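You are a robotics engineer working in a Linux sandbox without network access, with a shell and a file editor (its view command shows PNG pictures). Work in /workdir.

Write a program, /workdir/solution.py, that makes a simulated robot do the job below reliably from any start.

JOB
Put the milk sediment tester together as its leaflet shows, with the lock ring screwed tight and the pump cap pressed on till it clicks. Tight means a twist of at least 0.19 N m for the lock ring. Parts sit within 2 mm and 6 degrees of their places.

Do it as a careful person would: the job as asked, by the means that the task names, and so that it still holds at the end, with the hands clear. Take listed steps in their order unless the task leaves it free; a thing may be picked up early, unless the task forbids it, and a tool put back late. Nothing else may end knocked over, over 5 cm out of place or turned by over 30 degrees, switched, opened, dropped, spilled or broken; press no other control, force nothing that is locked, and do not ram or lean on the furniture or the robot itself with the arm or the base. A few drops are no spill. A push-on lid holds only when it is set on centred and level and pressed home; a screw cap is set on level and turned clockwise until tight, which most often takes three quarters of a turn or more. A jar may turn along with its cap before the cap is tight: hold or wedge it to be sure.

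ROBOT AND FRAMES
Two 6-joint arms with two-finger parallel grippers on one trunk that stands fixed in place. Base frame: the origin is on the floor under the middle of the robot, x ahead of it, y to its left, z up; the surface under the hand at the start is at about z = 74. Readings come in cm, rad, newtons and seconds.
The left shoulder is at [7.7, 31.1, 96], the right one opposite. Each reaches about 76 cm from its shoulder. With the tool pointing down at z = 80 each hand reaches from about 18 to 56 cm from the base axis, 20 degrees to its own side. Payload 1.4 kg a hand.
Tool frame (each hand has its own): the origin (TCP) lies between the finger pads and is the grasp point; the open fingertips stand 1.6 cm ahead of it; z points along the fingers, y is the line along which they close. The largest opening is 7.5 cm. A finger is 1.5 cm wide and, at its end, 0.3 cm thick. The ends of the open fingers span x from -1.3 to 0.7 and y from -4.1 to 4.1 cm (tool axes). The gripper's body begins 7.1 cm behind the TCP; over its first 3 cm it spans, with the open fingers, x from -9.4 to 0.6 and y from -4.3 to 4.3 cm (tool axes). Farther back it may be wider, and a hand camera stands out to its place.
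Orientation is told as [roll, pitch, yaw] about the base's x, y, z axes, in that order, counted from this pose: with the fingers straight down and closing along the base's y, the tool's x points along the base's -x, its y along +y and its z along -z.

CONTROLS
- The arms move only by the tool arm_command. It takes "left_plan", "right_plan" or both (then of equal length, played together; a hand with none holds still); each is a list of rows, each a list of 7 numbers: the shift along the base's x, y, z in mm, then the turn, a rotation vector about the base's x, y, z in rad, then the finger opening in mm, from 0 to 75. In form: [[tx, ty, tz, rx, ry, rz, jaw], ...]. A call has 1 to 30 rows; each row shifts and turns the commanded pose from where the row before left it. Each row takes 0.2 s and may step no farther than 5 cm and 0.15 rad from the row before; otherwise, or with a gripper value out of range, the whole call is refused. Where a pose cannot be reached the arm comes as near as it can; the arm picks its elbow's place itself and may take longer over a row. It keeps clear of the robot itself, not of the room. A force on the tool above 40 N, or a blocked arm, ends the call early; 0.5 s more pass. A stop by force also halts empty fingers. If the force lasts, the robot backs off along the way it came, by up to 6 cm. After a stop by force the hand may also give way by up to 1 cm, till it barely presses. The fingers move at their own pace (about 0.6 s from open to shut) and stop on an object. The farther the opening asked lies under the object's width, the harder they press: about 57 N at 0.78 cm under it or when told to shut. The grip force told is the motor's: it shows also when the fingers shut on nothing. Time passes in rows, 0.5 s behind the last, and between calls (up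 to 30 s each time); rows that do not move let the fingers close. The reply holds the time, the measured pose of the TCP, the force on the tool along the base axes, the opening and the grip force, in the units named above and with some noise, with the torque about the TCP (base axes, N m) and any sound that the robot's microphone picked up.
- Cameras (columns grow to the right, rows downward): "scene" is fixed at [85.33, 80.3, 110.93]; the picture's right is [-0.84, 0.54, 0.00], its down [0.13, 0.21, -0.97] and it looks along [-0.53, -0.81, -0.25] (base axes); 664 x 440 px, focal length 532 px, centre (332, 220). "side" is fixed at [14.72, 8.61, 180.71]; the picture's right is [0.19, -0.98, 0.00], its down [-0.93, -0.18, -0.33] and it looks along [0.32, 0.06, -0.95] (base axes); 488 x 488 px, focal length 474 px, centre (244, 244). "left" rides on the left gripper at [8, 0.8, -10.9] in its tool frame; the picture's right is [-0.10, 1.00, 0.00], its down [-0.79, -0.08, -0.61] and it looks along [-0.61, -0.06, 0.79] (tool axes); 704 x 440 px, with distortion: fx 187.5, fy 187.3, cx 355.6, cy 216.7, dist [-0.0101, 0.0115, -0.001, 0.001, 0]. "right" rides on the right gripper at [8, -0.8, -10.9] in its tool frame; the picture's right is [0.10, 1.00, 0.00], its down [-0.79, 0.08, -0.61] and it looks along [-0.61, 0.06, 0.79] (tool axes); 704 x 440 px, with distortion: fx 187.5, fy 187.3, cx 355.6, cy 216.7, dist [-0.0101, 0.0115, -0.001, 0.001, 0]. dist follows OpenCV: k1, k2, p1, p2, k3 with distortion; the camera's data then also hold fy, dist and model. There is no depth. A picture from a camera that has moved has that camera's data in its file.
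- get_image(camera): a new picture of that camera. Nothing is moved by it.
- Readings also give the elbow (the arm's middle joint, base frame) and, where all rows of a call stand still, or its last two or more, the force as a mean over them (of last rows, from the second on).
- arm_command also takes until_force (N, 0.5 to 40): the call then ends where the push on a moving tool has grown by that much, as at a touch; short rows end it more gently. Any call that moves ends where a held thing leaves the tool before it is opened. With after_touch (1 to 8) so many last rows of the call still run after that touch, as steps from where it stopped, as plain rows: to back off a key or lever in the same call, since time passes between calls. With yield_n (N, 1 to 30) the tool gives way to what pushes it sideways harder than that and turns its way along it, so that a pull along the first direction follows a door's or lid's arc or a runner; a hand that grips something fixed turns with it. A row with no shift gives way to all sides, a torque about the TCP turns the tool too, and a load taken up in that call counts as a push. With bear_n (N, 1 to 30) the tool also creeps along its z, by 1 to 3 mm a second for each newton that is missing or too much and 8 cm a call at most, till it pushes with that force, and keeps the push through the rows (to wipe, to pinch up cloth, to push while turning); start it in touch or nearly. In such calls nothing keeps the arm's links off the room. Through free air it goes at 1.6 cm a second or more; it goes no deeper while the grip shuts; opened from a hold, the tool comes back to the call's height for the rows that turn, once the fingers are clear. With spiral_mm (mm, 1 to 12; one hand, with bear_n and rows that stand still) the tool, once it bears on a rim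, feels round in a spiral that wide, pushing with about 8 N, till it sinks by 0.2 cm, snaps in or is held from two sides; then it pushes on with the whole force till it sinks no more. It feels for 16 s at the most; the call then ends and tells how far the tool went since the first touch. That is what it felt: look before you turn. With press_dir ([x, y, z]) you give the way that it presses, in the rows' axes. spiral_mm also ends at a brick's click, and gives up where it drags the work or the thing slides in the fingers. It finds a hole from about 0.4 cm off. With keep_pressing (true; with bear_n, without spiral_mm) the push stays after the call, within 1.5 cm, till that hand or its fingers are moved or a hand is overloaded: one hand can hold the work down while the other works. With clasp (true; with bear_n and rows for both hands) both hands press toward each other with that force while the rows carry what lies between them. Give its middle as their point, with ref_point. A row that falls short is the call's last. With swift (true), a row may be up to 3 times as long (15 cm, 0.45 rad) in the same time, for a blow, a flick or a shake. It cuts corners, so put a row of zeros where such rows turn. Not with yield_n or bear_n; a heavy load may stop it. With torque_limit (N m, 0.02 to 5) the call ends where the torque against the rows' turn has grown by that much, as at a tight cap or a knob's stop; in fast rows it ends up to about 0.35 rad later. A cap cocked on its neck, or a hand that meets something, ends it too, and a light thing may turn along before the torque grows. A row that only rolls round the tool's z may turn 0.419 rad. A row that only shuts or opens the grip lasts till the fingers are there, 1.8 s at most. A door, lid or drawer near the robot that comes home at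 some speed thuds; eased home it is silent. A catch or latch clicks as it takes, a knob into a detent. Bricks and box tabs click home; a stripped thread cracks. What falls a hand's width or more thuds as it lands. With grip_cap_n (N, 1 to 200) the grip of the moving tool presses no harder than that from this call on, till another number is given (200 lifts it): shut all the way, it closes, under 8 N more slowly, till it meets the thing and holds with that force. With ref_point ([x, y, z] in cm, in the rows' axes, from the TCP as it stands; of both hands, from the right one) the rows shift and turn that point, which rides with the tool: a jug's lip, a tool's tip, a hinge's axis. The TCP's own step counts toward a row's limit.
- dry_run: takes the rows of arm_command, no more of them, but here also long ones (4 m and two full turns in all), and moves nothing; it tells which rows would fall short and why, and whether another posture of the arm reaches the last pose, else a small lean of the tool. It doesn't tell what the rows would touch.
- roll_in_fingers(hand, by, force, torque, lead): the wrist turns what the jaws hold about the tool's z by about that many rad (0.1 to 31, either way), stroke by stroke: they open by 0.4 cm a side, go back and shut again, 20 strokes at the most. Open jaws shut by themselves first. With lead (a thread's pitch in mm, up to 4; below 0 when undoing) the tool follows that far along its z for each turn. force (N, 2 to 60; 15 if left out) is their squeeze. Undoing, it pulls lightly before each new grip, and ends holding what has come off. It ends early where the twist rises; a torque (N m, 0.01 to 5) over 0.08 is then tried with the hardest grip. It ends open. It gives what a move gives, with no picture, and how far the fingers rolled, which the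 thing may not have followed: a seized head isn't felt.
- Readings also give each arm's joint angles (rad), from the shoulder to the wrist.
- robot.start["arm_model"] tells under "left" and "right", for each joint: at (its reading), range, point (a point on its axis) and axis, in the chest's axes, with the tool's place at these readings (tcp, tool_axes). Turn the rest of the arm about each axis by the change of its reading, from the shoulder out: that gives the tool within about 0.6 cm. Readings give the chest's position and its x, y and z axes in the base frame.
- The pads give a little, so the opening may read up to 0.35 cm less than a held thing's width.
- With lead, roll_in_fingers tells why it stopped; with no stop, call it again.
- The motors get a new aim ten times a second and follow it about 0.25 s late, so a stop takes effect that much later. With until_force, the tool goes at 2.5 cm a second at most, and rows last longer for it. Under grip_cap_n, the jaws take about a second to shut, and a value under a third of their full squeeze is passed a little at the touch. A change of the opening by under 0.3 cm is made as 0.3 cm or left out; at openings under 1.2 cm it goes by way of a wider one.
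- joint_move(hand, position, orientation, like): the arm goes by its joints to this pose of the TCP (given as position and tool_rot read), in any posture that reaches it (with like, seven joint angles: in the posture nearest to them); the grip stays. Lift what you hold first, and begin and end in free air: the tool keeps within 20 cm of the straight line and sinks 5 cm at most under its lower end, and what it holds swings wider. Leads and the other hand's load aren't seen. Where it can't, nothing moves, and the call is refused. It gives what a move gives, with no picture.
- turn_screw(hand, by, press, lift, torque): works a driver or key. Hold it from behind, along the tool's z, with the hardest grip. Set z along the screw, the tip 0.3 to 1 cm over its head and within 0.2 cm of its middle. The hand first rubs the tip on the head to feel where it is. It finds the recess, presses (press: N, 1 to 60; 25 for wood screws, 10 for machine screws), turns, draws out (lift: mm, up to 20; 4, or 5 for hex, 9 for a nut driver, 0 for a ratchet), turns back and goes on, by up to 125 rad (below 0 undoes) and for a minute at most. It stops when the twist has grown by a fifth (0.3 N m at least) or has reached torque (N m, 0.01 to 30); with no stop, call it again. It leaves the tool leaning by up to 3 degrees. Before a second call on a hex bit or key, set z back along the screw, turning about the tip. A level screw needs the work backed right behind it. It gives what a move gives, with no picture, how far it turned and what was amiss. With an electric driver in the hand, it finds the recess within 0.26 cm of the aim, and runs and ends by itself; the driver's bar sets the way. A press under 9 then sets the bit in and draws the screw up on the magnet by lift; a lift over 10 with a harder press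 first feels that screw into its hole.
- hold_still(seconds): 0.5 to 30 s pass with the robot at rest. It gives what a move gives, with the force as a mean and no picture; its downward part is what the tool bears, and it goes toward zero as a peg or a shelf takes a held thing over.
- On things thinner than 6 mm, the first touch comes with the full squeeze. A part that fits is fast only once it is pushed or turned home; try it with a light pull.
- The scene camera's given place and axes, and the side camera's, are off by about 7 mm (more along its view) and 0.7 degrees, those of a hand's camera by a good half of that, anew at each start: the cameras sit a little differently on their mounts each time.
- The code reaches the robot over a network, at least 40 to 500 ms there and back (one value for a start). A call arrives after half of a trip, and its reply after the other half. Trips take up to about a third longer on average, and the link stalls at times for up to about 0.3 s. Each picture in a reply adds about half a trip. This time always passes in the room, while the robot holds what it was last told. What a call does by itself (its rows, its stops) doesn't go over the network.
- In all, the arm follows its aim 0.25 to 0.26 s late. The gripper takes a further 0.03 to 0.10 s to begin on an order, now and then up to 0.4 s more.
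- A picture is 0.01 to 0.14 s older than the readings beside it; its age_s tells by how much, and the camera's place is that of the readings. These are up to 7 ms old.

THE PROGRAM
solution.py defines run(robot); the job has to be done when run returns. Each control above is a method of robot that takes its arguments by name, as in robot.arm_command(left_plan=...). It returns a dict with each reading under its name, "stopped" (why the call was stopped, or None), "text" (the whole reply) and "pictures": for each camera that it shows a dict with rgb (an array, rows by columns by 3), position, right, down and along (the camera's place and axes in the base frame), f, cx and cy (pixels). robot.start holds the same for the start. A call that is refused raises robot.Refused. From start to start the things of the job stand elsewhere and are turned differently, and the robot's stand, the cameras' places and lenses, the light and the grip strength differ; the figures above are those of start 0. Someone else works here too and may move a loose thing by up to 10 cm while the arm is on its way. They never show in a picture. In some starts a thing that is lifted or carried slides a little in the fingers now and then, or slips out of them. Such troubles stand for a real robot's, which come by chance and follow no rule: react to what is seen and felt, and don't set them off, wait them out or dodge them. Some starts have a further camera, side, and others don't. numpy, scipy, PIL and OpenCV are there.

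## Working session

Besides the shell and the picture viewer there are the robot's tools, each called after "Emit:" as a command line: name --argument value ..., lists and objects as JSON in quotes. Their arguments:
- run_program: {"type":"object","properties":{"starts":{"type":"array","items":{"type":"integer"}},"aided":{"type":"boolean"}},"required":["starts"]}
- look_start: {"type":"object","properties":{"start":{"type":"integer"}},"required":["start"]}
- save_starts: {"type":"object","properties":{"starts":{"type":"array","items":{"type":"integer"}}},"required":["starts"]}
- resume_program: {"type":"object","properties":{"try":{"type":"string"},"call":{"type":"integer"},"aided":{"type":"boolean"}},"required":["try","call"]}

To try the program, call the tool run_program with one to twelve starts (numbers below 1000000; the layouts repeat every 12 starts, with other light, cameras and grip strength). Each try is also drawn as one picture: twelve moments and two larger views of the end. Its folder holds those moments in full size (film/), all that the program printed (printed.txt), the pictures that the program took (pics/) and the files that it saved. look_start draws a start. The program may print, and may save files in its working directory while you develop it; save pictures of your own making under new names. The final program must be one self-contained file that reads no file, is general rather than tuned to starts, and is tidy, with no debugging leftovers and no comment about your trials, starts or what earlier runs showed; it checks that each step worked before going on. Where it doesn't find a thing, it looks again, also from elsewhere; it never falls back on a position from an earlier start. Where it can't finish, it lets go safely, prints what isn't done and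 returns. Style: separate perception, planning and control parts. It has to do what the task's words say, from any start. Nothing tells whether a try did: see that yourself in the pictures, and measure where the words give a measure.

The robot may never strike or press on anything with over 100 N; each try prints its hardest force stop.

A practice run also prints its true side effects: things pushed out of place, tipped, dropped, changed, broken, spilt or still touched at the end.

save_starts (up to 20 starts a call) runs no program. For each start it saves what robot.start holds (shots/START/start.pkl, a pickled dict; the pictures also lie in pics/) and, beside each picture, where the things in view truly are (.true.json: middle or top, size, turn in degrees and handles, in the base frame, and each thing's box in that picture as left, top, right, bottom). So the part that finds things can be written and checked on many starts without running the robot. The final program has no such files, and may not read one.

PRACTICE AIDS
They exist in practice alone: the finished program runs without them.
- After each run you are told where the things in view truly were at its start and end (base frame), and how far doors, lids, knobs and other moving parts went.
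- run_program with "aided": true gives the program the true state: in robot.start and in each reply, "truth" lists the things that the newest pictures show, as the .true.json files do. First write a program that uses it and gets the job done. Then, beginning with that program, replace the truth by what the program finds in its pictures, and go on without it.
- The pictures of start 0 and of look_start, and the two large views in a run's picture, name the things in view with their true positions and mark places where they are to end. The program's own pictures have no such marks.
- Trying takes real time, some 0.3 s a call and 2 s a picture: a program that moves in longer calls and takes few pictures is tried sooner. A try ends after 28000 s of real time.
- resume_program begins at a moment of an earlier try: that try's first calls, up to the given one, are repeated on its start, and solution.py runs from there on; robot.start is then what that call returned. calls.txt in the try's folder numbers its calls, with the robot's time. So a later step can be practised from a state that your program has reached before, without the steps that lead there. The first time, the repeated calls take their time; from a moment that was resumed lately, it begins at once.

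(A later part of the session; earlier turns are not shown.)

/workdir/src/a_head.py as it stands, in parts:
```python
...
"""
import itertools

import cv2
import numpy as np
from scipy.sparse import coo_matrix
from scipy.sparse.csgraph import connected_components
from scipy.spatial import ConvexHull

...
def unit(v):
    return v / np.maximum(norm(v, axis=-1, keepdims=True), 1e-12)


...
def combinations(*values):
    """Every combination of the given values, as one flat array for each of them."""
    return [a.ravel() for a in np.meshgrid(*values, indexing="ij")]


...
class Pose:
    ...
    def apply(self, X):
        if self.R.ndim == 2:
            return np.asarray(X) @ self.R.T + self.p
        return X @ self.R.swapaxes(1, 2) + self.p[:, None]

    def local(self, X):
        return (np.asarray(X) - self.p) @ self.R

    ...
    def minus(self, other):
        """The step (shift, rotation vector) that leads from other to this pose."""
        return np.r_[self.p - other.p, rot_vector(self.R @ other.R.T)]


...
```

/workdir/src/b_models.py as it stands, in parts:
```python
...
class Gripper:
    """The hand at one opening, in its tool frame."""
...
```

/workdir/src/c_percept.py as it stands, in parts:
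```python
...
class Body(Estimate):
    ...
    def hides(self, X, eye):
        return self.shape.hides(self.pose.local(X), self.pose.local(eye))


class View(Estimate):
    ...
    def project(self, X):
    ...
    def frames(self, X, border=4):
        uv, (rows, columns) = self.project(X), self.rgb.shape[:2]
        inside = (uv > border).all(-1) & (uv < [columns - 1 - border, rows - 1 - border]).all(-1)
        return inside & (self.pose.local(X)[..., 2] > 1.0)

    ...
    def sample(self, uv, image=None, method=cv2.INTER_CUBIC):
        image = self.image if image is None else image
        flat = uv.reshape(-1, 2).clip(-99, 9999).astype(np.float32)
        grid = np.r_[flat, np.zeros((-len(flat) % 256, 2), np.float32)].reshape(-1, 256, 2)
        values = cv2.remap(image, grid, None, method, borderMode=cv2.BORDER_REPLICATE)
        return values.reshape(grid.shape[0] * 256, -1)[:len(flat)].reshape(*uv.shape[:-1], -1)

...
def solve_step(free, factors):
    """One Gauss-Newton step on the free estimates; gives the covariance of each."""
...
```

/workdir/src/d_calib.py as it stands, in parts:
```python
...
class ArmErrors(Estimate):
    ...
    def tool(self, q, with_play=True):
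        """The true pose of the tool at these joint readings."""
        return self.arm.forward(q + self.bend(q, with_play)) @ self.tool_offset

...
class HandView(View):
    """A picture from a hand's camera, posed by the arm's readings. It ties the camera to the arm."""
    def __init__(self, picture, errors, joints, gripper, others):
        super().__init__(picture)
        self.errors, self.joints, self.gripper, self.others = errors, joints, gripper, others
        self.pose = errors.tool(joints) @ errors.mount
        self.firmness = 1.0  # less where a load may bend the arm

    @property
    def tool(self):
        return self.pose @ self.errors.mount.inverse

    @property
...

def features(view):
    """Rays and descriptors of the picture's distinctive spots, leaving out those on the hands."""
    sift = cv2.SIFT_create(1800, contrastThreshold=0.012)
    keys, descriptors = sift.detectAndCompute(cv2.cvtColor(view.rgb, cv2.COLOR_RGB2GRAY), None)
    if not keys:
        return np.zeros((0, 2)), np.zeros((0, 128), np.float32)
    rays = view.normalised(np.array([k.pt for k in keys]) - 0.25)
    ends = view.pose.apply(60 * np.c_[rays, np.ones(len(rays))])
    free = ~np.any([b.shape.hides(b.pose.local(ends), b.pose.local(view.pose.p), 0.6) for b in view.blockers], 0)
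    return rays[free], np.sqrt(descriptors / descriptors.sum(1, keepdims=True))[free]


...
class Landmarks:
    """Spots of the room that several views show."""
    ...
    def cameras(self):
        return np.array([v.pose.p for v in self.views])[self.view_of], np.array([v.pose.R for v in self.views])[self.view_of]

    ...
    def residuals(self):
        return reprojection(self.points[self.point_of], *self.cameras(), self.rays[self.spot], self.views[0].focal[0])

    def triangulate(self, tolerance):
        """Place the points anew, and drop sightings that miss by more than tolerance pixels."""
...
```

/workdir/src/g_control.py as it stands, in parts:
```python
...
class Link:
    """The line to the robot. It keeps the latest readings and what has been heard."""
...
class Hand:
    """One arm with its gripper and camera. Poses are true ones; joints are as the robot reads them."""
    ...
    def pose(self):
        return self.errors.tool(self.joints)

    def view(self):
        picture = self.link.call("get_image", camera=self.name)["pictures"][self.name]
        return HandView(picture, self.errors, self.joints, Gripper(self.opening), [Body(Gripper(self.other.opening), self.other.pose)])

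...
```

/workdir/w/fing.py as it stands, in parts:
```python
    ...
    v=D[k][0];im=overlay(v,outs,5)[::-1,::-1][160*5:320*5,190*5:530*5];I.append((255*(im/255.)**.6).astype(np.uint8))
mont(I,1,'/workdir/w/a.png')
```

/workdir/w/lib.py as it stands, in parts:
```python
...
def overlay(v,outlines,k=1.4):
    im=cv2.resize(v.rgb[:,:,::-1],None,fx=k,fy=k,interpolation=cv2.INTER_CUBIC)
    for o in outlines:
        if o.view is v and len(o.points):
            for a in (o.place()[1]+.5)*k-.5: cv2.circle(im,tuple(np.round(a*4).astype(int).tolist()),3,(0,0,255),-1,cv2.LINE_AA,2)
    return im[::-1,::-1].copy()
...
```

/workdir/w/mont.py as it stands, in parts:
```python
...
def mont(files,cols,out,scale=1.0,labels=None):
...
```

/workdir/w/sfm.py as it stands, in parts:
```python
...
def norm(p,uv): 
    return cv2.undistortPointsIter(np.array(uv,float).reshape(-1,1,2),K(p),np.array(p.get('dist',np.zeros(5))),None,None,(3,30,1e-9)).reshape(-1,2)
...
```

Emit:
run_program --starts '[0,1,2,3,4,5,6,7,8,9,10,11]' --aided true

```text
start 0: the program ran to its end; ended at 53 s after 40 calls; force stops 0; side effects: none; picture: runs/020_start0/film.png
truly, at the start (base frame, cm): drain insert middle [59.2, 19.8, 75.1], turned -151.0 degrees; sieve disc middle [59.4, 9.6, 76.7], turned -125.0 degrees; seal ring middle [42.6, 3.3, 74.7], turned -149.0 degrees; filter pad middle [55.0, 14.6, 76.4], turned -140.0 degrees; tester barrel middle [34.6, -6.0, 79.0], turned -52.0 degrees; lock ring middle [38.8, -29.3, 76.2], turned -174.0 degrees; pump cap middle [50.0, -15.2, 76.4], turned -169.0 degrees; clamp knob middle [16.6, -27.2, 75.1], turned -135.0 degrees; rubber stopper middle [12.5, -34.4, 75.9], turned -135.0 degrees; stand cover middle [20.9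, -43.5, 75.5], turned -135.0 degrees
truly, at the end (base frame, cm): drain insert middle [59.2, 19.8, 75.1], turned -151.0 degrees; sieve disc middle [59.4, 9.6, 76.7], turned -125.0 degrees; seal ring middle [42.6, 3.3, 74.7], turned -149.0 degrees; filter pad middle [55.0, 14.6, 76.4], turned -140.0 degrees; tester barrel middle [34.6, -6.0, 79.0], turned -52.0 degrees; lock ring middle [38.8, -29.3, 76.2], turned -174.0 degrees; pump cap middle [50.0, -15.2, 76.4], turned -169.0 degrees; clamp knob middle [16.6, -27.2, 75.1], turned -135.0 degrees; stand cover middle [20.9, -43.5, 75.5], turned -135.0 degrees; rubber stopper middle [12.5, -34.4, 75.9], turned -135.0 degrees; leaflet middle [33.1, -61.4, 87.3], turned -135.0 degrees

start 1: the program ran to its end; ended at 55 s after 40 calls; force stops 0; side effects: none; picture: runs/020_start1/film.png
truly, at the start (base frame, cm): drain insert middle [59.1, -1.9, 75.1], turned -39.0 degrees; sieve disc middle [47.6, 3.7, 76.1], turned -89.0 degrees; seal ring middle [52.9, 21.4, 74.7], turned 105.0 degrees; filter pad middle [43.5, 3.3, 76.4], turned -90.0 degrees; tester barrel middle [49.5, -38.9, 79.0], turned -114.0 degrees; lock ring middle [38.6, -16.5, 76.2], turned 27.0 degrees; pump cap middle [51.9, -27.7, 76.4], turned -38.0 degrees; test sample middle [39.0, 41.0, 78.0], turned -90.0 degrees; test sample middle [39.0, 48.5, 78.0], turned -90.0 degrees; test sample middle [39.0, 33.5, 78.0], turned -90.0 degrees; test sample middle [46.5, 41.0, 78.0], turned -90.0 degrees; test sample middle [46.5, 48.5, 78.0], turned -90.0 degrees; test sample middle [46.5, 33.5, 78.0], turned -90.0 degrees; rubber stopper middle [37.8, -60.5, 75.9], turned -90.0 degrees; rubber stopper middle [37.8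, -66.5, 75.9], turned -90.0 degrees; rubber stopper middle [43.0, -60.5, 75.9], turned -90.0 degrees
truly, at the end (base frame, cm): drain insert middle [59.1, -1.9, 75.1], turned -39.0 degrees; sieve disc middle [47.6, 3.7, 76.1], turned -89.0 degrees; seal ring middle [52.9, 21.4, 74.7], turned 105.0 degrees; filter pad middle [43.5, 3.3, 76.4], turned -90.0 degrees; tester barrel middle [49.5, -38.9, 79.0], turned -114.0 degrees; lock ring middle [38.6, -16.5, 76.2], turned 27.0 degrees; pump cap middle [51.9, -27.7, 76.4], turned -38.0 degrees; test sample middle [39.0, 33.5, 78.0], turned -90.0 degrees; test sample middle [39.0, 41.0, 78.0], turned -90.0 degrees; test sample middle [46.5, 33.5, 78.0], turned -90.0 degrees; test sample middle [39.0, 48.5, 78.0], turned -90.0 degrees; test sample middle [46.5, 41.0, 78.0], turned -90.0 degrees; test sample middle [46.5, 48.5, 78.0], turned -90.0 degrees; test sample middle [54.0, 33.5, 78.0], turned -90.0 degrees; clamp knob middle [46.0, -52.5, 75.1], turned -90.0 degrees; test sample middle [54.0, 48.5, 78.0], turned -90.0 degrees

start 2: the program ran to its end; ended at 61 s after 40 calls; force stops 0; side effects: none; picture: runs/020_start2/film.png
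truly, at the start (base frame, cm): drain insert middle [39.5, 20.2, 75.1], turned 50.0 degrees; sieve disc middle [51.7, 9.2, 76.4], turned -86.0 degrees; seal ring middle [58.5, -15.0, 74.7], turned 59.0 degrees; filter pad middle [43.0, 9.0, 76.4], turned -90.0 degrees; tester barrel middle [40.0, -34.9, 79.0], turned -14.0 degrees; lock ring middle [49.2, -28.5, 76.2], turned -124.0 degrees; pump cap middle [42.0, -12.7, 76.4], turned -128.0 degrees; test sample middle [39.0, 38.5, 78.0], turned -90.0 degrees; test sample middle [39.0, 46.0, 78.0], turned -90.0 degrees; test sample middle [39.0, 53.5, 78.0], turned -90.0 degrees; test sample middle [46.5, 38.5, 78.0], turned -90.0 degrees; test sample middle [46.5, 46.0, 78.0], turned -90.0 degrees; test sample middle [46.5, 53.5, 78.0], turned -90.0 degrees; test sample middle [54.0, 38.5, 78.0], turned -90.0 degrees; test sample middle [54.0, 53.5, 78.0], turned -90.0 degrees; clamp knob middle [46.0, -47.5, 75.1], turned -90.0 degrees
truly, at the end (base frame, cm): drain insert middle [39.5, 20.2, 75.1], turned 50.0 degrees; sieve disc middle [51.7, 9.2, 76.4], turned -86.0 degrees; seal ring middle [58.5, -15.0, 74.7], turned 59.0 degrees; filter pad middle [43.0, 9.0, 76.4], turned -90.0 degrees; tester barrel middle [40.0, -34.9, 79.0], turned -14.0 degrees; lock ring middle [49.2, -28.5, 76.2], turned -124.0 degrees; pump cap middle [42.0, -12.7, 76.4], turned -128.0 degrees; test sample middle [39.0, 38.5, 78.0], turned -90.0 degrees; test sample middle [39.0, 46.0, 78.0], turned -90.0 degrees; test sample middle [46.5, 38.5, 78.0], turned -90.0 degrees; test sample middle [46.5, 46.0, 78.0], turned -90.0 degrees; test sample middle [39.0, 53.5, 78.0], turned -90.0 degrees; clamp knob middle [46.0, -47.5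, 75.1], turned -90.0 degrees; rubber stopper middle [37.8, -55.5, 75.9], turned -90.0 degrees; test sample middle [54.0, 38.5, 78.0], turned -90.0 degrees; test sample middle [46.5, 53.5, 78.0], turned -90.0 degrees

start 3: the program ran to its end; ended at 58 s after 40 calls; force stops 0; side effects: none; picture: runs/020_start3/film.png
truly, at the start (base frame, cm): drain insert middle [52.8, -18.9, 75.1], turned -74.0 degrees; sieve disc middle [54.4, 8.6, 76.7], turned -86.0 degrees; seal ring middle [55.0, 19.7, 74.7], turned -30.0 degrees; filter pad middle [49.1, 9.1, 76.4], turned -86.0 degrees; tester barrel middle [43.0, -13.4, 79.0], turned -11.0 degrees; lock ring middle [42.9, -33.4, 76.2], turned 9.0 degrees; pump cap middle [62.0, -24.2, 76.4], turned -130.0 degrees; test sample middle [44.0, 46.0, 78.0], turned -90.0 degrees; test sample middle [44.0, 38.5, 78.0], turned -90.0 degrees; test sample middle [44.0, 53.5, 78.0], turned -90.0 degrees; rubber stopper middle [42.8, -55.5, 75.9], turned -90.0 degrees; test sample middle [51.5, 46.0, 78.0], turned -90.0 degrees; test sample middle [51.5, 38.5, 78.0], turned -90.0 degrees; rubber stopper middle [42.8, -61.5, 75.9], turned -90.0 degrees; test sample middle [51.5, 53.5, 78.0], turned -90.0 degrees; rubber stopper middle [48.0, -55.5, 75.9], turned -90.0 degrees
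truly, at the end (base frame, cm): drain insert middle [52.8, -18.9, 75.1], turned -74.0 degrees; sieve disc middle [54.4, 8.6, 76.7], turned -86.0 degrees; seal ring middle [55.0, 19.7, 74.7], turned -30.0 degrees; filter pad middle [49.1, 9.1, 76.4], turned -86.0 degrees; tester barrel middle [43.0, -13.4, 79.0], turned -11.0 degrees; lock ring middle [42.9, -33.4, 76.2], turned 9.0 degrees; pump cap middle [62.0, -24.2, 76.4], turned -130.0 degrees; test sample middle [44.0, 38.5, 78.0], turned -90.0 degrees; test sample middle [44.0, 46.0, 78.0], turned -90.0 degrees; test sample middle [51.5, 38.5, 78.0], turned -90.0 degrees; test sample middle [44.0, 53.5, 78.0], turned -90.0 degrees; test sample middle [51.5, 46.0, 78.0], turned -90.0 degrees; rubber stopper middle [42.8, -55.5, 75.9], turned -90.0 degrees; clamp knob middle [51.0, -47.5, 75.1], turned -90.0 degrees; test sample middle [51.5, 53.5, 78.0], turned -90.0 degrees; test sample middle [59.0, 38.5, 78.0], turned -90.0 degrees

start 4: the program ran to its end; ended at 54 s after 40 calls; force stops 0; side effects: none; picture: runs/020_start4/film.png
truly, at the start (base frame, cm): drain insert middle [47.5, 17.7, 75.1], turned 166.0 degrees; sieve disc middle [50.2, 4.2, 76.7], turned -97.0 degrees; seal ring middle [41.1, -5.5, 74.7], turned -24.0 degrees; filter pad middle [43.0, 4.0, 76.4], turned -90.0 degrees; tester barrel middle [43.6, -15.8, 79.0], turned 2.0 degrees; lock ring middle [49.7, -35.6, 76.2], turned -146.0 degrees; pump cap middle [62.6, -6.9, 76.4], turned 169.0 degrees; test sample middle [39.0, 41.0, 78.0], turned -90.0 degrees; test sample middle [39.0, 48.5, 78.0], turned -90.0 degrees; test sample middle [39.0, 33.5, 78.0], turned -90.0 degrees; test sample middle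 [46.5, 41.0, 78.0], turned -90.0 degrees; test sample middle [46.5, 48.5, 78.0], turned -90.0 degrees; test sample middle [46.5, 33.5, 78.0], turned -90.0 degrees; test sample middle [54.0, 48.5, 78.0], turned -90.0 degrees; test sample middle [54.0, 33.5, 78.0], turned -90.0 degrees; test sample middle [61.5, 41.0, 78.0], turned -90.0 degrees
truly, at the end (base frame, cm): drain insert middle [47.5, 17.7, 75.1], turned 166.0 degrees; sieve disc middle [50.2, 4.2, 76.7], turned -97.0 degrees; seal ring middle [41.1, -5.5, 74.7], turned -24.0 degrees; filter pad middle [43.0, 4.0, 76.4], turned -90.0 degrees; tester barrel middle [43.6, -15.8, 79.0], turned 2.0 degrees; lock ring middle [49.7, -35.6, 76.2], turned -146.0 degrees; pump cap middle [62.6, -6.9, 76.4], turned 169.0 degrees; test sample middle [39.0, 33.5, 78.0], turned -90.0 degrees; test sample middle [39.0, 41.0, 78.0], turned -90.0 degrees; test sample middle [46.5, 33.5, 78.0], turned -90.0 degrees; test sample middle [39.0, 48.5, 78.0], turned -90.0 degrees; test sample middle [46.5, 41.0, 78.0], turned -90.0 degrees; test sample middle [46.5, 48.5, 78.0], turned -90.0 degrees; test sample middle [54.0, 33.5, 78.0], turned -90.0 degrees; clamp knob middle [46.0, -52.5, 75.1], turned -90.0 degrees; test sample middle [54.0, 48.5, 78.0], turned -90.0 degrees

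start 5: the program ran to its end; ended at 56 s after 40 calls; force stops 0; side effects: none; picture: runs/020_start5/film.png
truly, at the start (base frame, cm): drain insert middle [61.4, -13.3, 75.1], turned 22.0 degrees; sieve disc middle [50.4, 4.3, 76.7], turned -92.0 degrees; seal ring middle [53.7, 13.7, 74.7], turned 133.0 degrees; filter pad middle [42.8, 4.2, 76.4], turned -89.0 degrees; tester barrel middle [54.9, -35.5, 79.0], turned -140.0 degrees; lock ring middle [39.8, -15.3, 76.2], turned 7.0 degrees; pump cap middle [44.7, -28.2, 76.4], turned 99.0 degrees; test sample middle [39.0, 41.0, 78.0], turned -90.0 degrees; test sample middle [39.0, 33.5, 78.0], turned -90.0 degrees; test sample middle [39.0, 48.5, 78.0], turned -90.0 degrees; test sample middle [46.5, 41.0, 78.0], turned -90.0 degrees; test sample middle [46.5, 33.5, 78.0], turned -90.0 degrees; test sample middle [46.5, 48.5, 78.0], turned -90.0 degrees; test sample middle [54.0, 33.5, 78.0], turned -90.0 degrees; test sample middle [54.0, 48.5, 78.0], turned -90.0 degrees; clamp knob middle [46.0, -52.5, 75.1], turned -90.0 degrees
truly, at the end (base frame, cm): drain insert middle [61.4, -13.3, 75.1], turned 22.0 degrees; sieve disc middle [50.4, 4.3, 76.7], turned -92.0 degrees; seal ring middle [53.7, 13.7, 74.7], turned 133.0 degrees; filter pad middle [42.8, 4.2, 76.4], turned -89.0 degrees; tester barrel middle [54.9, -35.5, 79.0], turned -140.0 degrees; lock ring middle [39.8, -15.3, 76.2], turned 7.0 degrees; pump cap middle [44.7, -28.2, 76.4], turned 99.0 degrees; test sample middle [39.0, 33.5, 78.0], turned -90.0 degrees; test sample middle [39.0, 41.0, 78.0], turned -90.0 degrees; test sample middle [46.5, 33.5, 78.0], turned -90.0 degrees; test sample middle [39.0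, 48.5, 78.0], turned -90.0 degrees; test sample middle [46.5, 41.0, 78.0], turned -90.0 degrees; test sample middle [46.5, 48.5, 78.0], turned -90.0 degrees; test sample middle [54.0, 33.5, 78.0], turned -90.0 degrees; clamp knob middle [46.0, -52.5, 75.1], turned -90.0 degrees; test sample middle [54.0, 48.5, 78.0], turned -90.0 degrees

start 6: the program ran to its end; ended at 68 s after 40 calls; force stops 0; side effects: none; picture: runs/020_start6/film.png
truly, at the start (base frame, cm): drain insert middle [52.3, 13.5, 75.1], turned -99.0 degrees; sieve disc middle [45.1, -0.7, 76.7], turned -91.0 degrees; seal ring middle [55.6, -14.2, 74.7], turned -24.0 degrees; filter pad middle [38.0, -1.0, 76.4], turned -90.0 degrees; tester barrel middle [36.3, -21.2, 79.0], turned -103.0 degrees; lock ring middle [32.2, -13.2, 76.2], turned 24.0 degrees; pump cap middle [45.3, -30.8, 76.4], turned -64.0 degrees; test sample middle [34.0, 36.0, 78.0], turned -90.0 degrees; test sample middle [34.0, 43.5, 78.0], turned -90.0 degrees; test sample middle [34.0, 28.5, 78.0], turned -90.0 degrees; test sample middle [41.5, 36.0, 78.0], turned -90.0 degrees; test sample middle [41.5, 43.5, 78.0], turned -90.0 degrees; test sample middle [41.5, 28.5, 78.0], turned -90.0 degrees; test sample middle [49.0, 43.5, 78.0], turned -90.0 degrees; test sample middle [49.0, 28.5, 78.0], turned -90.0 degrees; test sample middle [56.5, 36.0, 78.0], turned -90.0 degrees
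truly, at the end (base frame, cm): drain insert middle [52.3, 13.5, 75.1], turned -99.0 degrees; sieve disc middle [45.1, -0.7, 76.7], turned -91.0 degrees; seal ring middle [55.6, -14.2, 74.7], turned -24.0 degrees; filter pad middle [38.0, -1.0, 76.4], turned -90.0 degrees; tester barrel middle [36.3, -21.2, 79.0], turned -103.0 degrees; lock ring middle [32.2, -13.2, 76.2], turned 24.0 degrees; pump cap middle [45.3, -30.8, 76.4], turned -64.0 degrees; test sample middle [34.0, 36.0, 78.0], turned -90.0 degrees; test sample middle [34.0, 28.5, 78.0], turned -90.0 degrees; test sample middle [34.0, 43.5, 78.0], turned -90.0 degrees; test sample middle [41.5, 36.0, 78.0], turned -90.0 degrees; test sample middle [41.5, 28.5, 78.0], turned -90.0 degrees; test sample middle [41.5, 43.5, 78.0], turned -90.0 degrees; test sample middle [49.0, 28.5, 78.0], turned -90.0 degrees; test sample middle [49.0, 43.5, 78.0], turned -90.0 degrees; test sample middle [56.5, 36.0, 78.0], turned -90.0 degrees

start 7: the program ran to its end; ended at 61 s after 40 calls; force stops 0; side effects: none; picture: runs/020_start7/film.png
truly, at the start (base frame, cm): drain insert middle [54.2, 19.1, 75.1], turned -3.0 degrees; sieve disc middle [50.7, 4.2, 76.7], turned -88.0 degrees; seal ring middle [40.9, -7.3, 74.7], turned -163.0 degrees; filter pad middle [43.0, 4.0, 76.4], turned -90.0 degrees; tester barrel middle [36.4, -18.1, 79.0], turned 41.0 degrees; lock ring middle [62.0, -4.0, 76.2], turned 150.0 degrees; pump cap middle [52.3, -30.8, 76.4], turned 1.0 degrees; test sample middle [39.0, 41.0, 78.0], turned -90.0 degrees; test sample middle [39.0, 48.5, 78.0], turned -90.0 degrees; test sample middle [39.0, 33.5, 78.0], turned -90.0 degrees; test sample middle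 [46.5, 41.0, 78.0], turned -90.0 degrees; test sample middle [46.5, 48.5, 78.0], turned -90.0 degrees; test sample middle [46.5, 33.5, 78.0], turned -90.0 degrees; test sample middle [54.0, 48.5, 78.0], turned -90.0 degrees; test sample middle [54.0, 33.5, 78.0], turned -90.0 degrees; test sample middle [61.5, 41.0, 78.0], turned -90.0 degrees
truly, at the end (base frame, cm): drain insert middle [54.2, 19.1, 75.1], turned -3.0 degrees; sieve disc middle [50.7, 4.2, 76.7], turned -88.0 degrees; seal ring middle [40.9, -7.3, 74.7], turned -163.0 degrees; filter pad middle [43.0, 4.0, 76.4], turned -90.0 degrees; tester barrel middle [36.4, -18.1, 79.0], turned 41.0 degrees; lock ring middle [62.0, -4.0, 76.2], turned 150.0 degrees; pump cap middle [52.3, -30.8, 76.4], turned 1.0 degrees; test sample middle [39.0, 33.5, 78.0], turned -90.0 degrees; test sample middle [39.0, 41.0, 78.0], turned -90.0 degrees; test sample middle [46.5, 33.5, 78.0], turned -90.0 degrees; test sample middle [39.0, 48.5, 78.0], turned -90.0 degrees; test sample middle [46.5, 41.0, 78.0], turned -90.0 degrees; test sample middle [46.5, 48.5, 78.0], turned -90.0 degrees; test sample middle [54.0, 33.5, 78.0], turned -90.0 degrees; clamp knob middle [46.0, -52.5, 75.1], turned -90.0 degrees; test sample middle [54.0, 48.5, 78.0], turned -90.0 degrees

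start 8: the program ran to its end; ended at 60 s after 40 calls; force stops 0; side effects: none; picture: runs/020_start8/film.png
truly, at the start (base frame, cm): drain insert middle [46.4, 14.6, 75.1], turned -170.0 degrees; sieve disc middle [57.5, 8.6, 76.0], turned -93.0 degrees; seal ring middle [53.9, 15.4, 74.7], turned 147.0 degrees; filter pad middle [48.0, 9.0, 76.4], turned -90.0 degrees; tester barrel middle [47.4, -5.1, 79.0], turned 106.0 degrees; lock ring middle [46.3, -13.9, 76.2], turned -82.0 degrees; pump cap middle [45.8, -31.1, 76.4], turned 130.0 degrees; rubber stopper middle [42.8, -55.5, 75.9], turned -90.0 degrees; rubber stopper middle [42.8, -61.5, 75.9], turned -90.0 degrees; rubber stopper middle [48.0, -55.5, 75.9], turned -90.0 degrees; clamp knob middle [51.0, -47.5, 75.1], turned -90.0 degrees; test sample middle [44.0, 38.5, 78.0], turned -90.0 degrees; rubber stopper middle [48.0, -61.5, 75.9], turned -90.0 degrees; rubber stopper middle [53.2, -55.5, 75.9], turned -90.0 degrees; test sample middle [51.5, 38.5, 78.0], turned -90.0 degrees; rubber stopper middle [53.2, -61.5, 75.9], turned -90.0 degrees
truly, at the end (base frame, cm): drain insert middle [46.4, 14.6, 75.1], turned -170.0 degrees; sieve disc middle [57.5, 8.6, 76.0], turned -93.0 degrees; seal ring middle [53.9, 15.4, 74.7], turned 147.0 degrees; filter pad middle [48.0, 9.0, 76.4], turned -90.0 degrees; tester barrel middle [47.4, -5.1, 79.0], turned 106.0 degrees; lock ring middle [46.3, -13.9, 76.2], turned -82.0 degrees; pump cap middle [45.8, -31.1, 76.4], turned 130.0 degrees; test sample middle [44.0, 38.5, 78.0], turned -90.0 degrees; test sample middle [44.0, 46.0, 78.0], turned -90.0 degrees; test sample middle [51.5, 38.5, 78.0], turned -90.0 degrees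; test sample middle [44.0, 53.5, 78.0], turned -90.0 degrees; test sample middle [51.5, 46.0, 78.0], turned -90.0 degrees; rubber stopper middle [42.8, -55.5, 75.9], turned -90.0 degrees; clamp knob middle [51.0, -47.5, 75.1], turned -90.0 degrees; test sample middle [51.5, 53.5, 78.0], turned -90.0 degrees; test sample middle [59.0, 38.5, 78.0], turned -90.0 degrees

start 9: the program ran to its end; ended at 56 s after 40 calls; force stops 0; side effects: none; picture: runs/020_start9/film.png
truly, at the start (base frame, cm): drain insert middle [36.9, -2.2, 75.1], turned -60.0 degrees; sieve disc middle [49.4, 14.1, 76.7], turned -89.0 degrees; seal ring middle [61.4, -5.9, 74.7], turned 1.0 degrees; filter pad middle [43.1, 14.2, 76.4], turned -96.0 degrees; tester barrel middle [52.6, -10.0, 79.0], turned -137.0 degrees; lock ring middle [42.5, -12.0, 76.2], turned -120.0 degrees; pump cap middle [48.6, -22.3, 76.4], turned -105.0 degrees; test sample middle [39.0, 43.5, 78.0], turned -90.0 degrees; test sample middle [39.0, 51.0, 78.0], turned -90.0 degrees; test sample middle [39.0, 58.5, 78.0], turned -90.0 degrees; test sample middle [46.5, 43.5, 78.0], turned -90.0 degrees; test sample middle [46.5, 51.0, 78.0], turned -90.0 degrees; test sample middle [46.5, 58.5, 78.0], turned -90.0 degrees; test sample middle [54.0, 43.5, 78.0], turned -90.0 degrees; test sample middle [54.0, 58.5, 78.0], turned -90.0 degrees; clamp knob middle [46.0, -42.5, 75.1], turned -90.0 degrees
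truly, at the end (base frame, cm): drain insert middle [36.9, -2.2, 75.1], turned -60.0 degrees; sieve disc middle [49.4, 14.1, 76.7], turned -89.0 degrees; seal ring middle [61.4, -5.9, 74.7], turned 1.0 degrees; filter pad middle [43.1, 14.2, 76.4], turned -96.0 degrees; tester barrel middle [52.6, -10.0, 79.0], turned -137.0 degrees; lock ring middle [42.5, -12.0, 76.2], turned -120.0 degrees; pump cap middle [48.6, -22.3, 76.4], turned -105.0 degrees; test sample middle [39.0, 43.5, 78.0], turned -90.0 degrees; test sample middle [46.5, 43.5, 78.0], turned -90.0 degrees; test sample middle [39.0, 51.0, 78.0], turned -90.0 degrees; rubber stopper middle [37.8, -50.5, 75.9], turned -90.0 degrees; clamp knob middle [46.0, -42.5, 75.1], turned -90.0 degrees; rubber stopper middle [43.0, -50.5, 75.9], turned -90.0 degrees; test sample middle [46.5, 51.0, 78.0], turned -90.0 degrees; rubber stopper middle [37.8, -56.5, 75.9], turned -90.0 degrees; test sample middle [54.0, 43.5, 78.0], turned -90.0 degrees

start 10: the program ran to its end; ended at 59 s after 40 calls; force stops 0; side effects: none; picture: runs/020_start10/film.png
truly, at the start (base frame, cm): drain insert middle [32.7, 7.0, 75.1], turned -16.0 degrees; sieve disc middle [48.3, 13.7, 76.4], turned -85.0 degrees; seal ring middle [42.6, 31.8, 74.7], turned -100.0 degrees; filter pad middle [43.0, 14.0, 76.4], turned -90.0 degrees; tester barrel middle [62.8, 13.9, 79.0], turned 79.0 degrees; lock ring middle [56.4, -24.2, 76.2], turned -19.0 degrees; pump cap middle [39.4, -19.6, 76.4], turned -70.0 degrees; test sample middle [39.0, 43.5, 78.0], turned -90.0 degrees; test sample middle [46.5, 43.5, 78.0], turned -90.0 degrees; test sample middle [39.0, 51.0, 78.0], turned -90.0 degrees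; test sample middle [54.0, 43.5, 78.0], turned -90.0 degrees; test sample middle [46.5, 51.0, 78.0], turned -90.0 degrees
truly, at the end (base frame, cm): drain insert middle [32.7, 7.0, 75.1], turned -16.0 degrees; sieve disc middle [48.3, 13.7, 76.4], turned -85.0 degrees; seal ring middle [42.6, 31.8, 74.7], turned -100.0 degrees; filter pad middle [43.0, 14.0, 76.4], turned -90.0 degrees; tester barrel middle [62.8, 13.9, 79.0], turned 79.0 degrees; lock ring middle [56.4, -24.2, 76.2], turned -19.0 degrees; pump cap middle [39.4, -19.6, 76.4], turned -70.0 degrees; test sample middle [39.0, 43.5, 78.0], turned -90.0 degrees; test sample middle [46.5, 43.5, 78.0], turned -90.0 degrees; test sample middle [39.0, 51.0, 78.0], turned -90.0 degrees; rubber stopper middle [37.8, -50.5, 75.9], turned -90.0 degrees; clamp knob middle [46.0, -42.5, 75.1], turned -90.0 degrees; rubber stopper middle [43.0, -50.5, 75.9], turned -90.0 degrees; test sample middle [46.5, 51.0, 78.0], turned -90.0 degrees; rubber stopper middle [37.8, -56.5, 75.9], turned -90.0 degrees; test sample middle [54.0, 43.5, 78.0], turned -90.0 degrees

start 11: the program ran to its end; ended at 57 s after 40 calls; force stops 0; side effects: none; picture: runs/020_start11/film.png
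truly, at the start (base frame, cm): drain insert middle [44.4, -13.7, 75.1], turned -4.0 degrees; sieve disc middle [48.3, 4.4, 76.4], turned -99.0 degrees; seal ring middle [45.6, 16.2, 74.7], turned -143.0 degrees; filter pad middle [43.0, 4.0, 76.4], turned -90.0 degrees; tester barrel middle [32.7, -16.6, 79.0], turned -69.0 degrees; lock ring middle [64.5, 0.3, 76.2], turned -144.0 degrees; pump cap middle [60.5, -15.4, 76.4], turned -94.0 degrees; test sample middle [39.0, 33.5, 78.0], turned -90.0 degrees; test sample middle [46.5, 33.5, 78.0], turned -90.0 degrees; test sample middle [39.0, 41.0, 78.0], turned -90.0 degrees; test sample middle [54.0, 33.5, 78.0], turned -90.0 degrees; test sample middle [46.5, 41.0, 78.0], turned -90.0 degrees; clamp knob middle [46.0, -52.5, 75.1], turned -90.0 degrees; test sample middle [39.0, 48.5, 78.0], turned -90.0 degrees
truly, at the end (base frame, cm): drain insert middle [44.4, -13.7, 75.1], turned -4.0 degrees; sieve disc middle [48.3, 4.4, 76.4], turned -99.0 degrees; seal ring middle [45.6, 16.2, 74.7], turned -143.0 degrees; filter pad middle [43.0, 4.0, 76.4], turned -90.0 degrees; tester barrel middle [32.7, -16.6, 79.0], turned -69.0 degrees; lock ring middle [64.5, 0.3, 76.2], turned -144.0 degrees; pump cap middle [60.5, -15.4, 76.4], turned -94.0 degrees; test sample middle [39.0, 33.5, 78.0], turned -90.0 degrees; test sample middle [39.0, 41.0, 78.0], turned -90.0 degrees; test sample middle [46.5, 33.5, 78.0], turned -90.0 degrees; test sample middle [39.0, 48.5, 78.0], turned -90.0 degrees; test sample middle [46.5, 41.0, 78.0], turned -90.0 degrees; test sample middle [46.5, 48.5, 78.0], turned -90.0 degrees; test sample middle [54.0, 33.5, 78.0], turned -90.0 degrees; clamp knob middle [46.0, -52.5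, 75.1], turned -90.0 degrees; test sample middle [54.0, 48.5, 78.0], turned -90.0 degrees
```

```bash
cd /workdir; cat > w/off.py <<'E'
from lib import *
import time
class FakeRobot:
    class Refused(Exception): pass
    def __init__(s,start): s.start=start
def load(k,run='020',f='r1.pkl'):
    start,V,T=pickle.load(open(f'/workdir/runs/{run}_start{k}/{f}','rb'))
    link=Link(FakeRobot(start));H={n:Hand(link,n) for n in HANDS};H['left'].other,H['right'].other=H['right'],H['left']
    views=[]
    for n in HANDS:
        h=H[n];views.append(HandView(start['pictures'][n],h.errors,h.joints,Gripper(h.opening),[Body(Gripper(7.5),h.other.pose)]))
    for n,pic,rd in V:
        link.readings=rd;h=H[n];views.append(HandView(pic,h.errors,h.joints,Gripper(h.opening),[Body(Gripper(7.5),h.other.pose)]))
    T.update({t['name']:t for t in start.get('truth',[])})
    return H,views,T,start
E
cat > w/t2.py <<'E'
from off import *
k=int(sys.argv[1])
t=time.time();H,views,T,start=load(k);print('load',time.time()-t)
views=views[2:]
L=Landmarks()
for v in views: L.add(v)
print('match',time.time()-t,[len(f[0]) for f in L.features],sum(len(p) for p in L.pairs))
E_=[h.errors for h in H.values()]
for tol in (60,20,6,2.5,1.5):
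    L.triangulate(tol)
    for _ in range(3): solve_step([*views,*E_],[L,*views])
    m=L.residuals()[0];print(tol,len(L.points),len(m),'med',np.median(norm(m,axis=1)),np.bincount(L.view_of),time.time()-t)
for e in E_: print(np.degrees(e.values[:6]),e.values[6:11]*1000,e.values[11:14],np.degrees(e.values[14:]),np.degrees(np.sqrt(np.diag(e.covariance))[:6]))
for v in views: print(v.pose.minus(v.errors.tool(v.joints)@v.errors.mount)*np.repeat([10,57.3],3))
P=L.points;s=np.sqrt(np.trace(L.covariances,axis1=1,axis2=2));g=(s<0.3)
print(np.histogram(P[g,2],np.arange(70,80,.25))[0])
cv2.imwrite('/workdir/w/a.png',mont([overlay(v,[],0.7) for v in views],3))
E
cd w; cat mont.py; python t2.py 0
```

```text
import sys,cv2,numpy as np
def mont(files,cols,out,scale=1.0,labels=None):
    ims=[cv2.imread(f) if isinstance(f,str) else f for f in files]
    if scale!=1: ims=[cv2.resize(i,None,fx=scale,fy=scale,interpolation=cv2.INTER_CUBIC if scale>1 else cv2.INTER_AREA) for i in ims]
    h=max(i.shape[0] for i in ims);w=max(i.shape[1] for i in ims)
    rows=(len(ims)+cols-1)//cols
    M=np.zeros((rows*h,cols*w,3),np.uint8)
    for k,i in enumerate(ims):
        r,c=divmod(k,cols);M[r*h:r*h+i.shape[0],c*w:c*w+i.shape[1]]=i
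        if labels: cv2.putText(M,str(labels[k]),(c*w+4,r*h+16),0,0.5,(0,0,255),1)
    cv2.imwrite(out,M)
load 0.2677953243255615
match 2.7179923057556152 [872, 1088, 1118, 903, 1143, 1273, 1283, 961, 1200, 666, 1327, 932] 1081
60 147 493 med 86738.05402378403 [49 69 44 21 56 80 21 26 32  3 55 37] 2.770482301712036Traceback (most recent call last):
  File "/workdir/w/t2.py", line 10, in <module>
    L.triangulate(tol)
    ~~~~~~~~~~~~~^^^^^
  File "/workdir/src/d_calib.py", line 176, in triangulate
    self.keep((norm(miss, axis=1) < tolerance) & (depth > 5) & (depth < 400))
    ~~~~~~~~~^^^^^^^^^^^^^^^^^^^^^^^^^^^^^^^^^^^^^^^^^^^^^^^^^^^^^^^^^^^^^^^^
  File "/workdir/src/d_calib.py", line 152, in keep
    raise Failure("the pictures have too little in common")
lib.Failure: the pictures have too little in common
```

```bash
cd /workdir/w; cat > t3.py <<'E'
from off import *
k=int(sys.argv[1])
H,views,T,start=load(k)
mont([overlay(v,[],0.7) for v in views[2:]],3,'/workdir/w/a.png')
E
python t3.py 0
```

```text
(no output)
```

View /workdir/w/a.png

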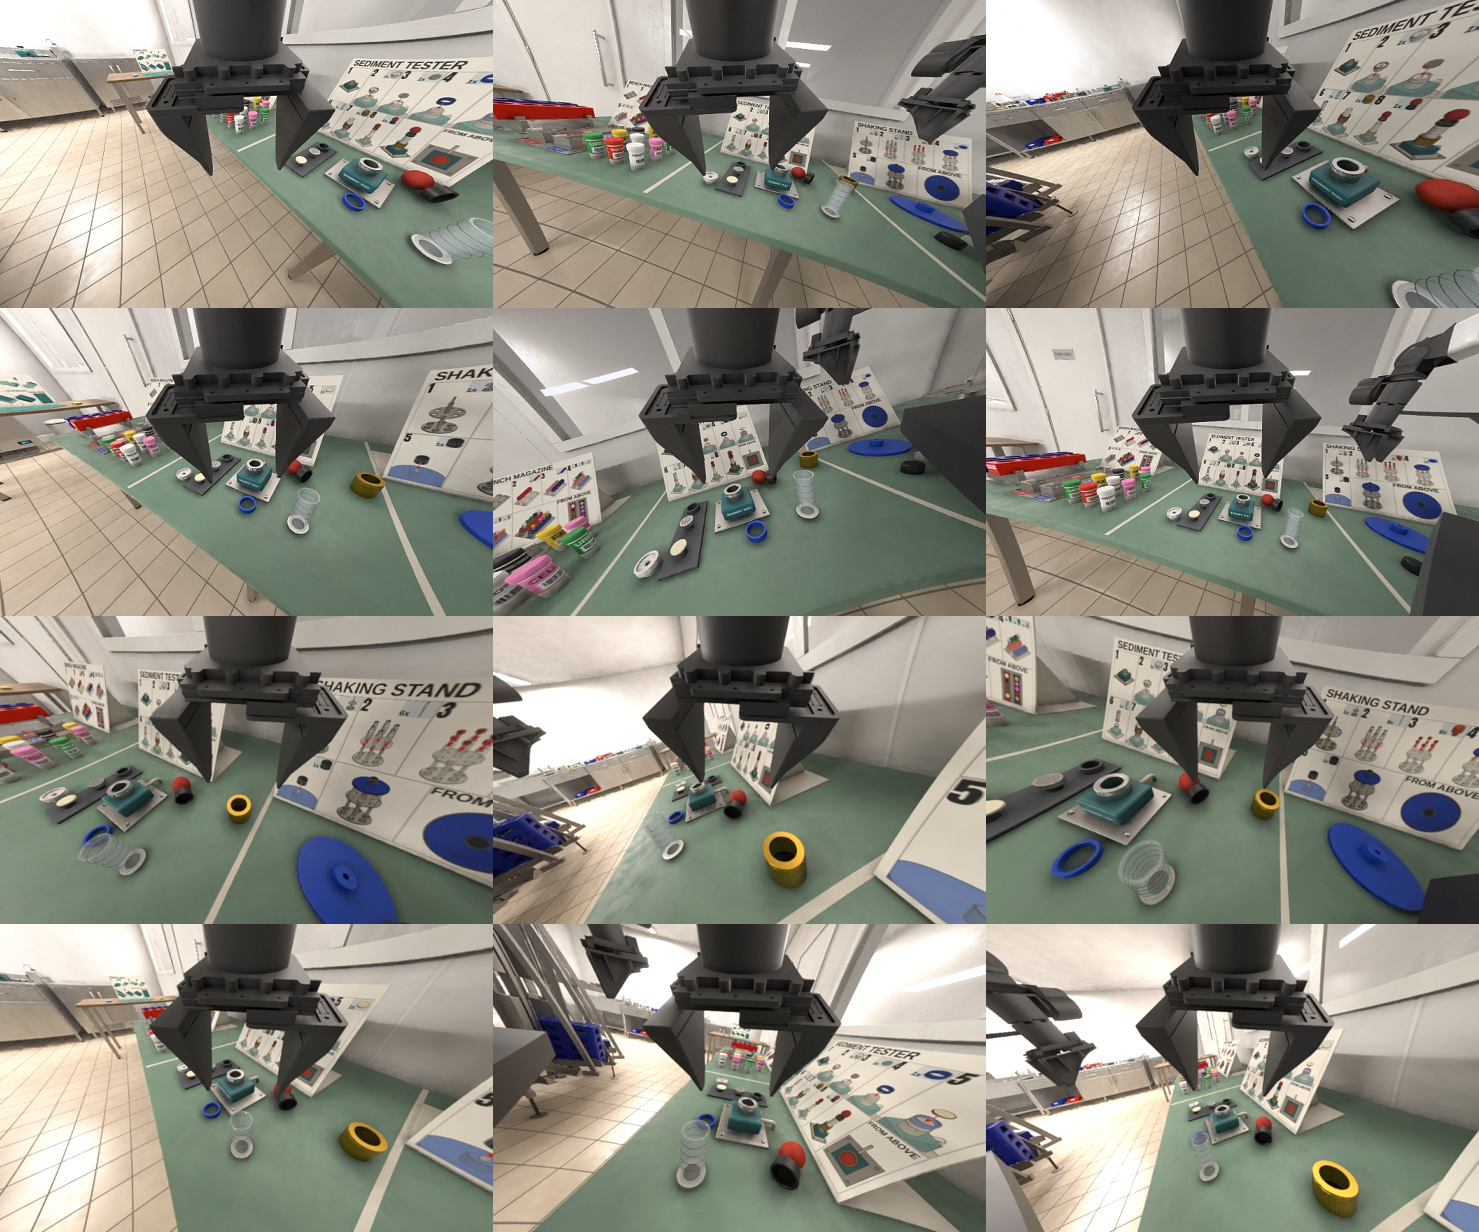

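```bash
cd /workdir; python - <<'E'
s=open('src/d_calib.py').read()
i=s.index('def features(view):')
s=s[:i]+'''def features(view, scale=300.0):
    """Rays and descriptors of the picture's distinctive spots, leaving out those on the hands.

    The wide picture is first mapped stereographically, so that a spot looks alike all over it.
    """
    def rays_at(pixels):
        a = (pixels - (400, 310)) / (2 * scale)
        r2 = (a * a).sum(-1, keepdims=True)
        return np.concatenate([2 * a, 1 - r2], -1) / (1 + r2)

    X = view.pose.apply(60 * rays_at(np.stack(np.meshgrid(np.arange(800), np.arange(620)), -1).reshape(-1, 2)))
    grey = view.sample(view.project(X), cv2.cvtColor(view.rgb, cv2.COLOR_RGB2GRAY)).reshape(620, 800)
    keys, descriptors = cv2.SIFT_create(2500, contrastThreshold=0.012).detectAndCompute(grey, None)
    if not keys:
        return np.zeros((0, 3)), np.zeros((0, 128), np.float32)
    rays = rays_at(np.array([k.pt for k in keys]) - 0.25)
    X = view.pose.apply(60 * rays)
    free = view.frames(X, 8) & ~np.any([b.shape.hides(b.pose.local(X), b.pose.local(view.pose.p), 0.6) for b in view.blockers], 0)
    return rays[free], np.sqrt(descriptors / descriptors.sum(1, keepdims=True))[free]


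class Matches:
    """Spots of the room that two views share: the rays to each must lie in one plane with both cameras."""
    NOISE = 0.0025  # rad

    def __init__(self, first, second, tolerance):
        self.views, self.tolerance = [first, second], tolerance
        (a, one), (b, other) = first.features, second.features
        self.rays = a[:0], b[:0]
        if min(len(a), len(b)) < 20 or norm(first.pose.p - second.pose.p) < 2:
            return
        alike = one @ other.T
        best, (next_best, top) = alike.argmax(1), np.partition(alike, -2, axis=1)[:, -2:].T
        own = np.flatnonzero((1 - top < 0.62 * (1 - next_best)) & (alike.argmax(0)[best] == np.arange(len(best))))
        self.rays = a[own], b[best[own]]
        self.select(np.abs(self.misses()[0]) < tolerance)
        if len(self) >= 12 and tolerance > 0.03:
            _, good = cv2.findEssentialMat(*[r[:, :2] / r[:, 2:] for r in self.rays], np.eye(3), cv2.USAC_MAGSAC, 0.999, 0.006)
            self.select(np.zeros(len(self), bool) if good is None else good.ravel() > 0)

    def __len__(self):
        return len(self.rays[0])

    def select(self, which):
        self.rays = self.rays[0][which], self.rays[1][which]

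    def misses(self):
        """Angles by which the rays miss each other, and their derivatives by both cameras' poses."""
        a, b = (rays @ view.pose.R.T for rays, view in zip(self.rays, self.views))
        baseline = self.views[1].pose.p - self.views[0].pose.p
        t = unit(baseline)
        ta, tb, ab = np.cross(t, a), np.cross(t, b), np.cross(a, b)
        spread = np.sqrt((ta * ta + tb * tb).sum(1) + 0.01)
        by_shift = (ab - np.outer(ab @ t, t)) / norm(baseline)
        return ab @ t / spread, np.c_[-by_shift, np.cross(tb, a), by_shift, np.cross(b, ta)] / spread[:, None]

    def linearise(self):
        miss, J = self.misses()
        scale = max(2.5 * np.median(np.abs(miss)), 0.002)
        w = 1 / (1 + (miss / scale) ** 2) ** 2 / (self.NOISE ** 2 + scale ** 2 / 8)
        return self.views, (J.T * w) @ J, (J.T * w) @ miss
'''
s=s.replace('''        self.firmness = 1.0  # less where a load may bend the arm
''','''        self.firmness = 1.0  # less where a load may bend the arm

    @functools.cached_property
    def features(self):
        return features(self)
''')
open('src/d_calib.py','w').write(s)
s=open('src/a_head.py').read()
s=s.replace('import itertools\n','import functools\nimport itertools\n').replace('from scipy.sparse import coo_matrix\nfrom scipy.sparse.csgraph import connected_components\n','')
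open('src/a_head.py','w').write(s)
E
cat > w/t2.py <<'E'
from off import *
k=int(sys.argv[1])
t=time.time();H,views,T,start=load(k);print('load',time.time()-t)
views=views[2:]
print([len(v.features[0]) for v in views],time.time()-t)
M=[Matches(a,b,0.25) for a,b in itertools.combinations(views,2)]
A=np.zeros((len(views),)*2,int)
for m in M: A[views.index(m.views[0]),views.index(m.views[1])]=len(m)
print(A,time.time()-t)
M=[m for m in M if len(m)>=12]
E_=[h.errors for h in H.values()]
for it in range(12):
    solve_step([*views,*E_],[*M,*views])
    print(it,np.median(np.abs(np.concatenate([m.misses()[0] for m in M])))*1000,end='; ')
print()
print(np.array([np.median(np.abs(m.misses()[0]))*1000 for m in M]))
for e in E_: print(np.degrees(e.values[:6]),e.values[6:11]*1000,e.values[11:14],np.degrees(e.values[14:]),np.degrees(np.sqrt(np.diag(e.covariance))[:6]))
for v in views: print(v.pose.minus(v.errors.tool(v.joints)@v.errors.mount)*np.repeat([10,57.3],3))
E
cd w; python t2.py 0
```

```text
load 0.2587549686431885
[1392, 1526, 1489, 1045, 1353, 1687, 1250, 1110, 1102, 792, 1777, 1193] 3.347031831741333
[[  0  39 166  42  90 116   7   6   6  32  64  16]
 [  0   0  24  36  77 226  35   9  53   9   8   9]
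 [  0   0   0  75  50  59  12  41  10  17  48  45]
 [  0   0   0   0  35  82  26   8  34  15  10  10]
 [  0   0   0   0   0 172  16  11  40   9  40  19]
 [  0   0   0   0   0   0  45   8  68  14  34  12]
 [  0   0   0   0   0   0   0  20 173  22  58  78]
 [  0   0   0   0   0   0   0   0   9   8  77 113]
 [  0   0   0   0   0   0   0   0   0  40  30  22]
 [  0   0   0   0   0   0   0   0   0   0  23  32]
 [  0   0   0   0   0   0   0   0   0   0   0 133]
 [  0   0   0   0   0   0   0   0   0   0   0   0]] 5.85270881652832
0 1.3559833137082196; 1 0.7561998963332016; 2 0.7138721446507882; 3 0.6920696637472633; 4 0.6797638238448855; 5 0.6762094343912924; 6 0.6728928781586038; 7 0.6710660458980023; 8 0.6713977901144532; 9 0.6695631873995088; 10 0.6692500364349708; 11 0.6690548575696564; 
[1.23 0.38 0.95 0.53 0.59 0.76 0.47 0.7  0.9  1.04 0.51 0.48 0.96 0.59 0.86 0.85 0.58 6.12 0.58 1.33 0.64 0.75 1.58 0.57 1.49 0.87 1.07 0.58 1.34 0.73 0.78 4.16 0.39 0.28 0.71 0.74 1.51 1.58 0.41
 1.35 1.31 1.19 0.88 0.77 1.68 0.66 1.45 1.15 1.29 0.59]
[-0.96 -0.82  1.4  -1.73 -0.01 -0.27] [ 1.24  0.71  4.6  13.6   0.43] [-0.01  0.01 -0.02] [ 0.05  0.14 -0.02] [0.19 0.4  0.76 0.47 0.14 0.32]
[-1.25 -0.6   1.38  0.23 -2.05  5.93] [1.68 0.94 9.89 0.12 0.23] [ 0.02  0.06 -0.05] [ 0.13 -0.03  0.11] [0.23 0.4  0.78 0.49 0.14 0.32]
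[ 0.17  0.09 -0.01  0.04 -0.04  0.06]
[-0.04  0.18  0.    0.07  0.    0.01]
[-0.02 -0.1   0.06 -0.03 -0.01  0.03]
[ 0.39  0.29 -0.07  0.03  0.    0.15]
[-0.36 -0.46 -0.11 -0.08  0.1  -0.17]
[ 0.07  0.   -0.01  0.05 -0.05 -0.1 ]
[ 0.36  0.14  0.05  0.04 -0.05 -0.13]
[-0.05  0.06  0.02  0.01  0.01  0.04]
[ 0.23 -0.05 -0.05  0.02 -0.03 -0.09]
[ 0.21 -0.28 -0.06 -0.06  0.01 -0.16]
[-0.16  0.33  0.    0.    0.01  0.19]
[-0.   -0.19 -0.08 -0.08 -0.06  0.11]
```

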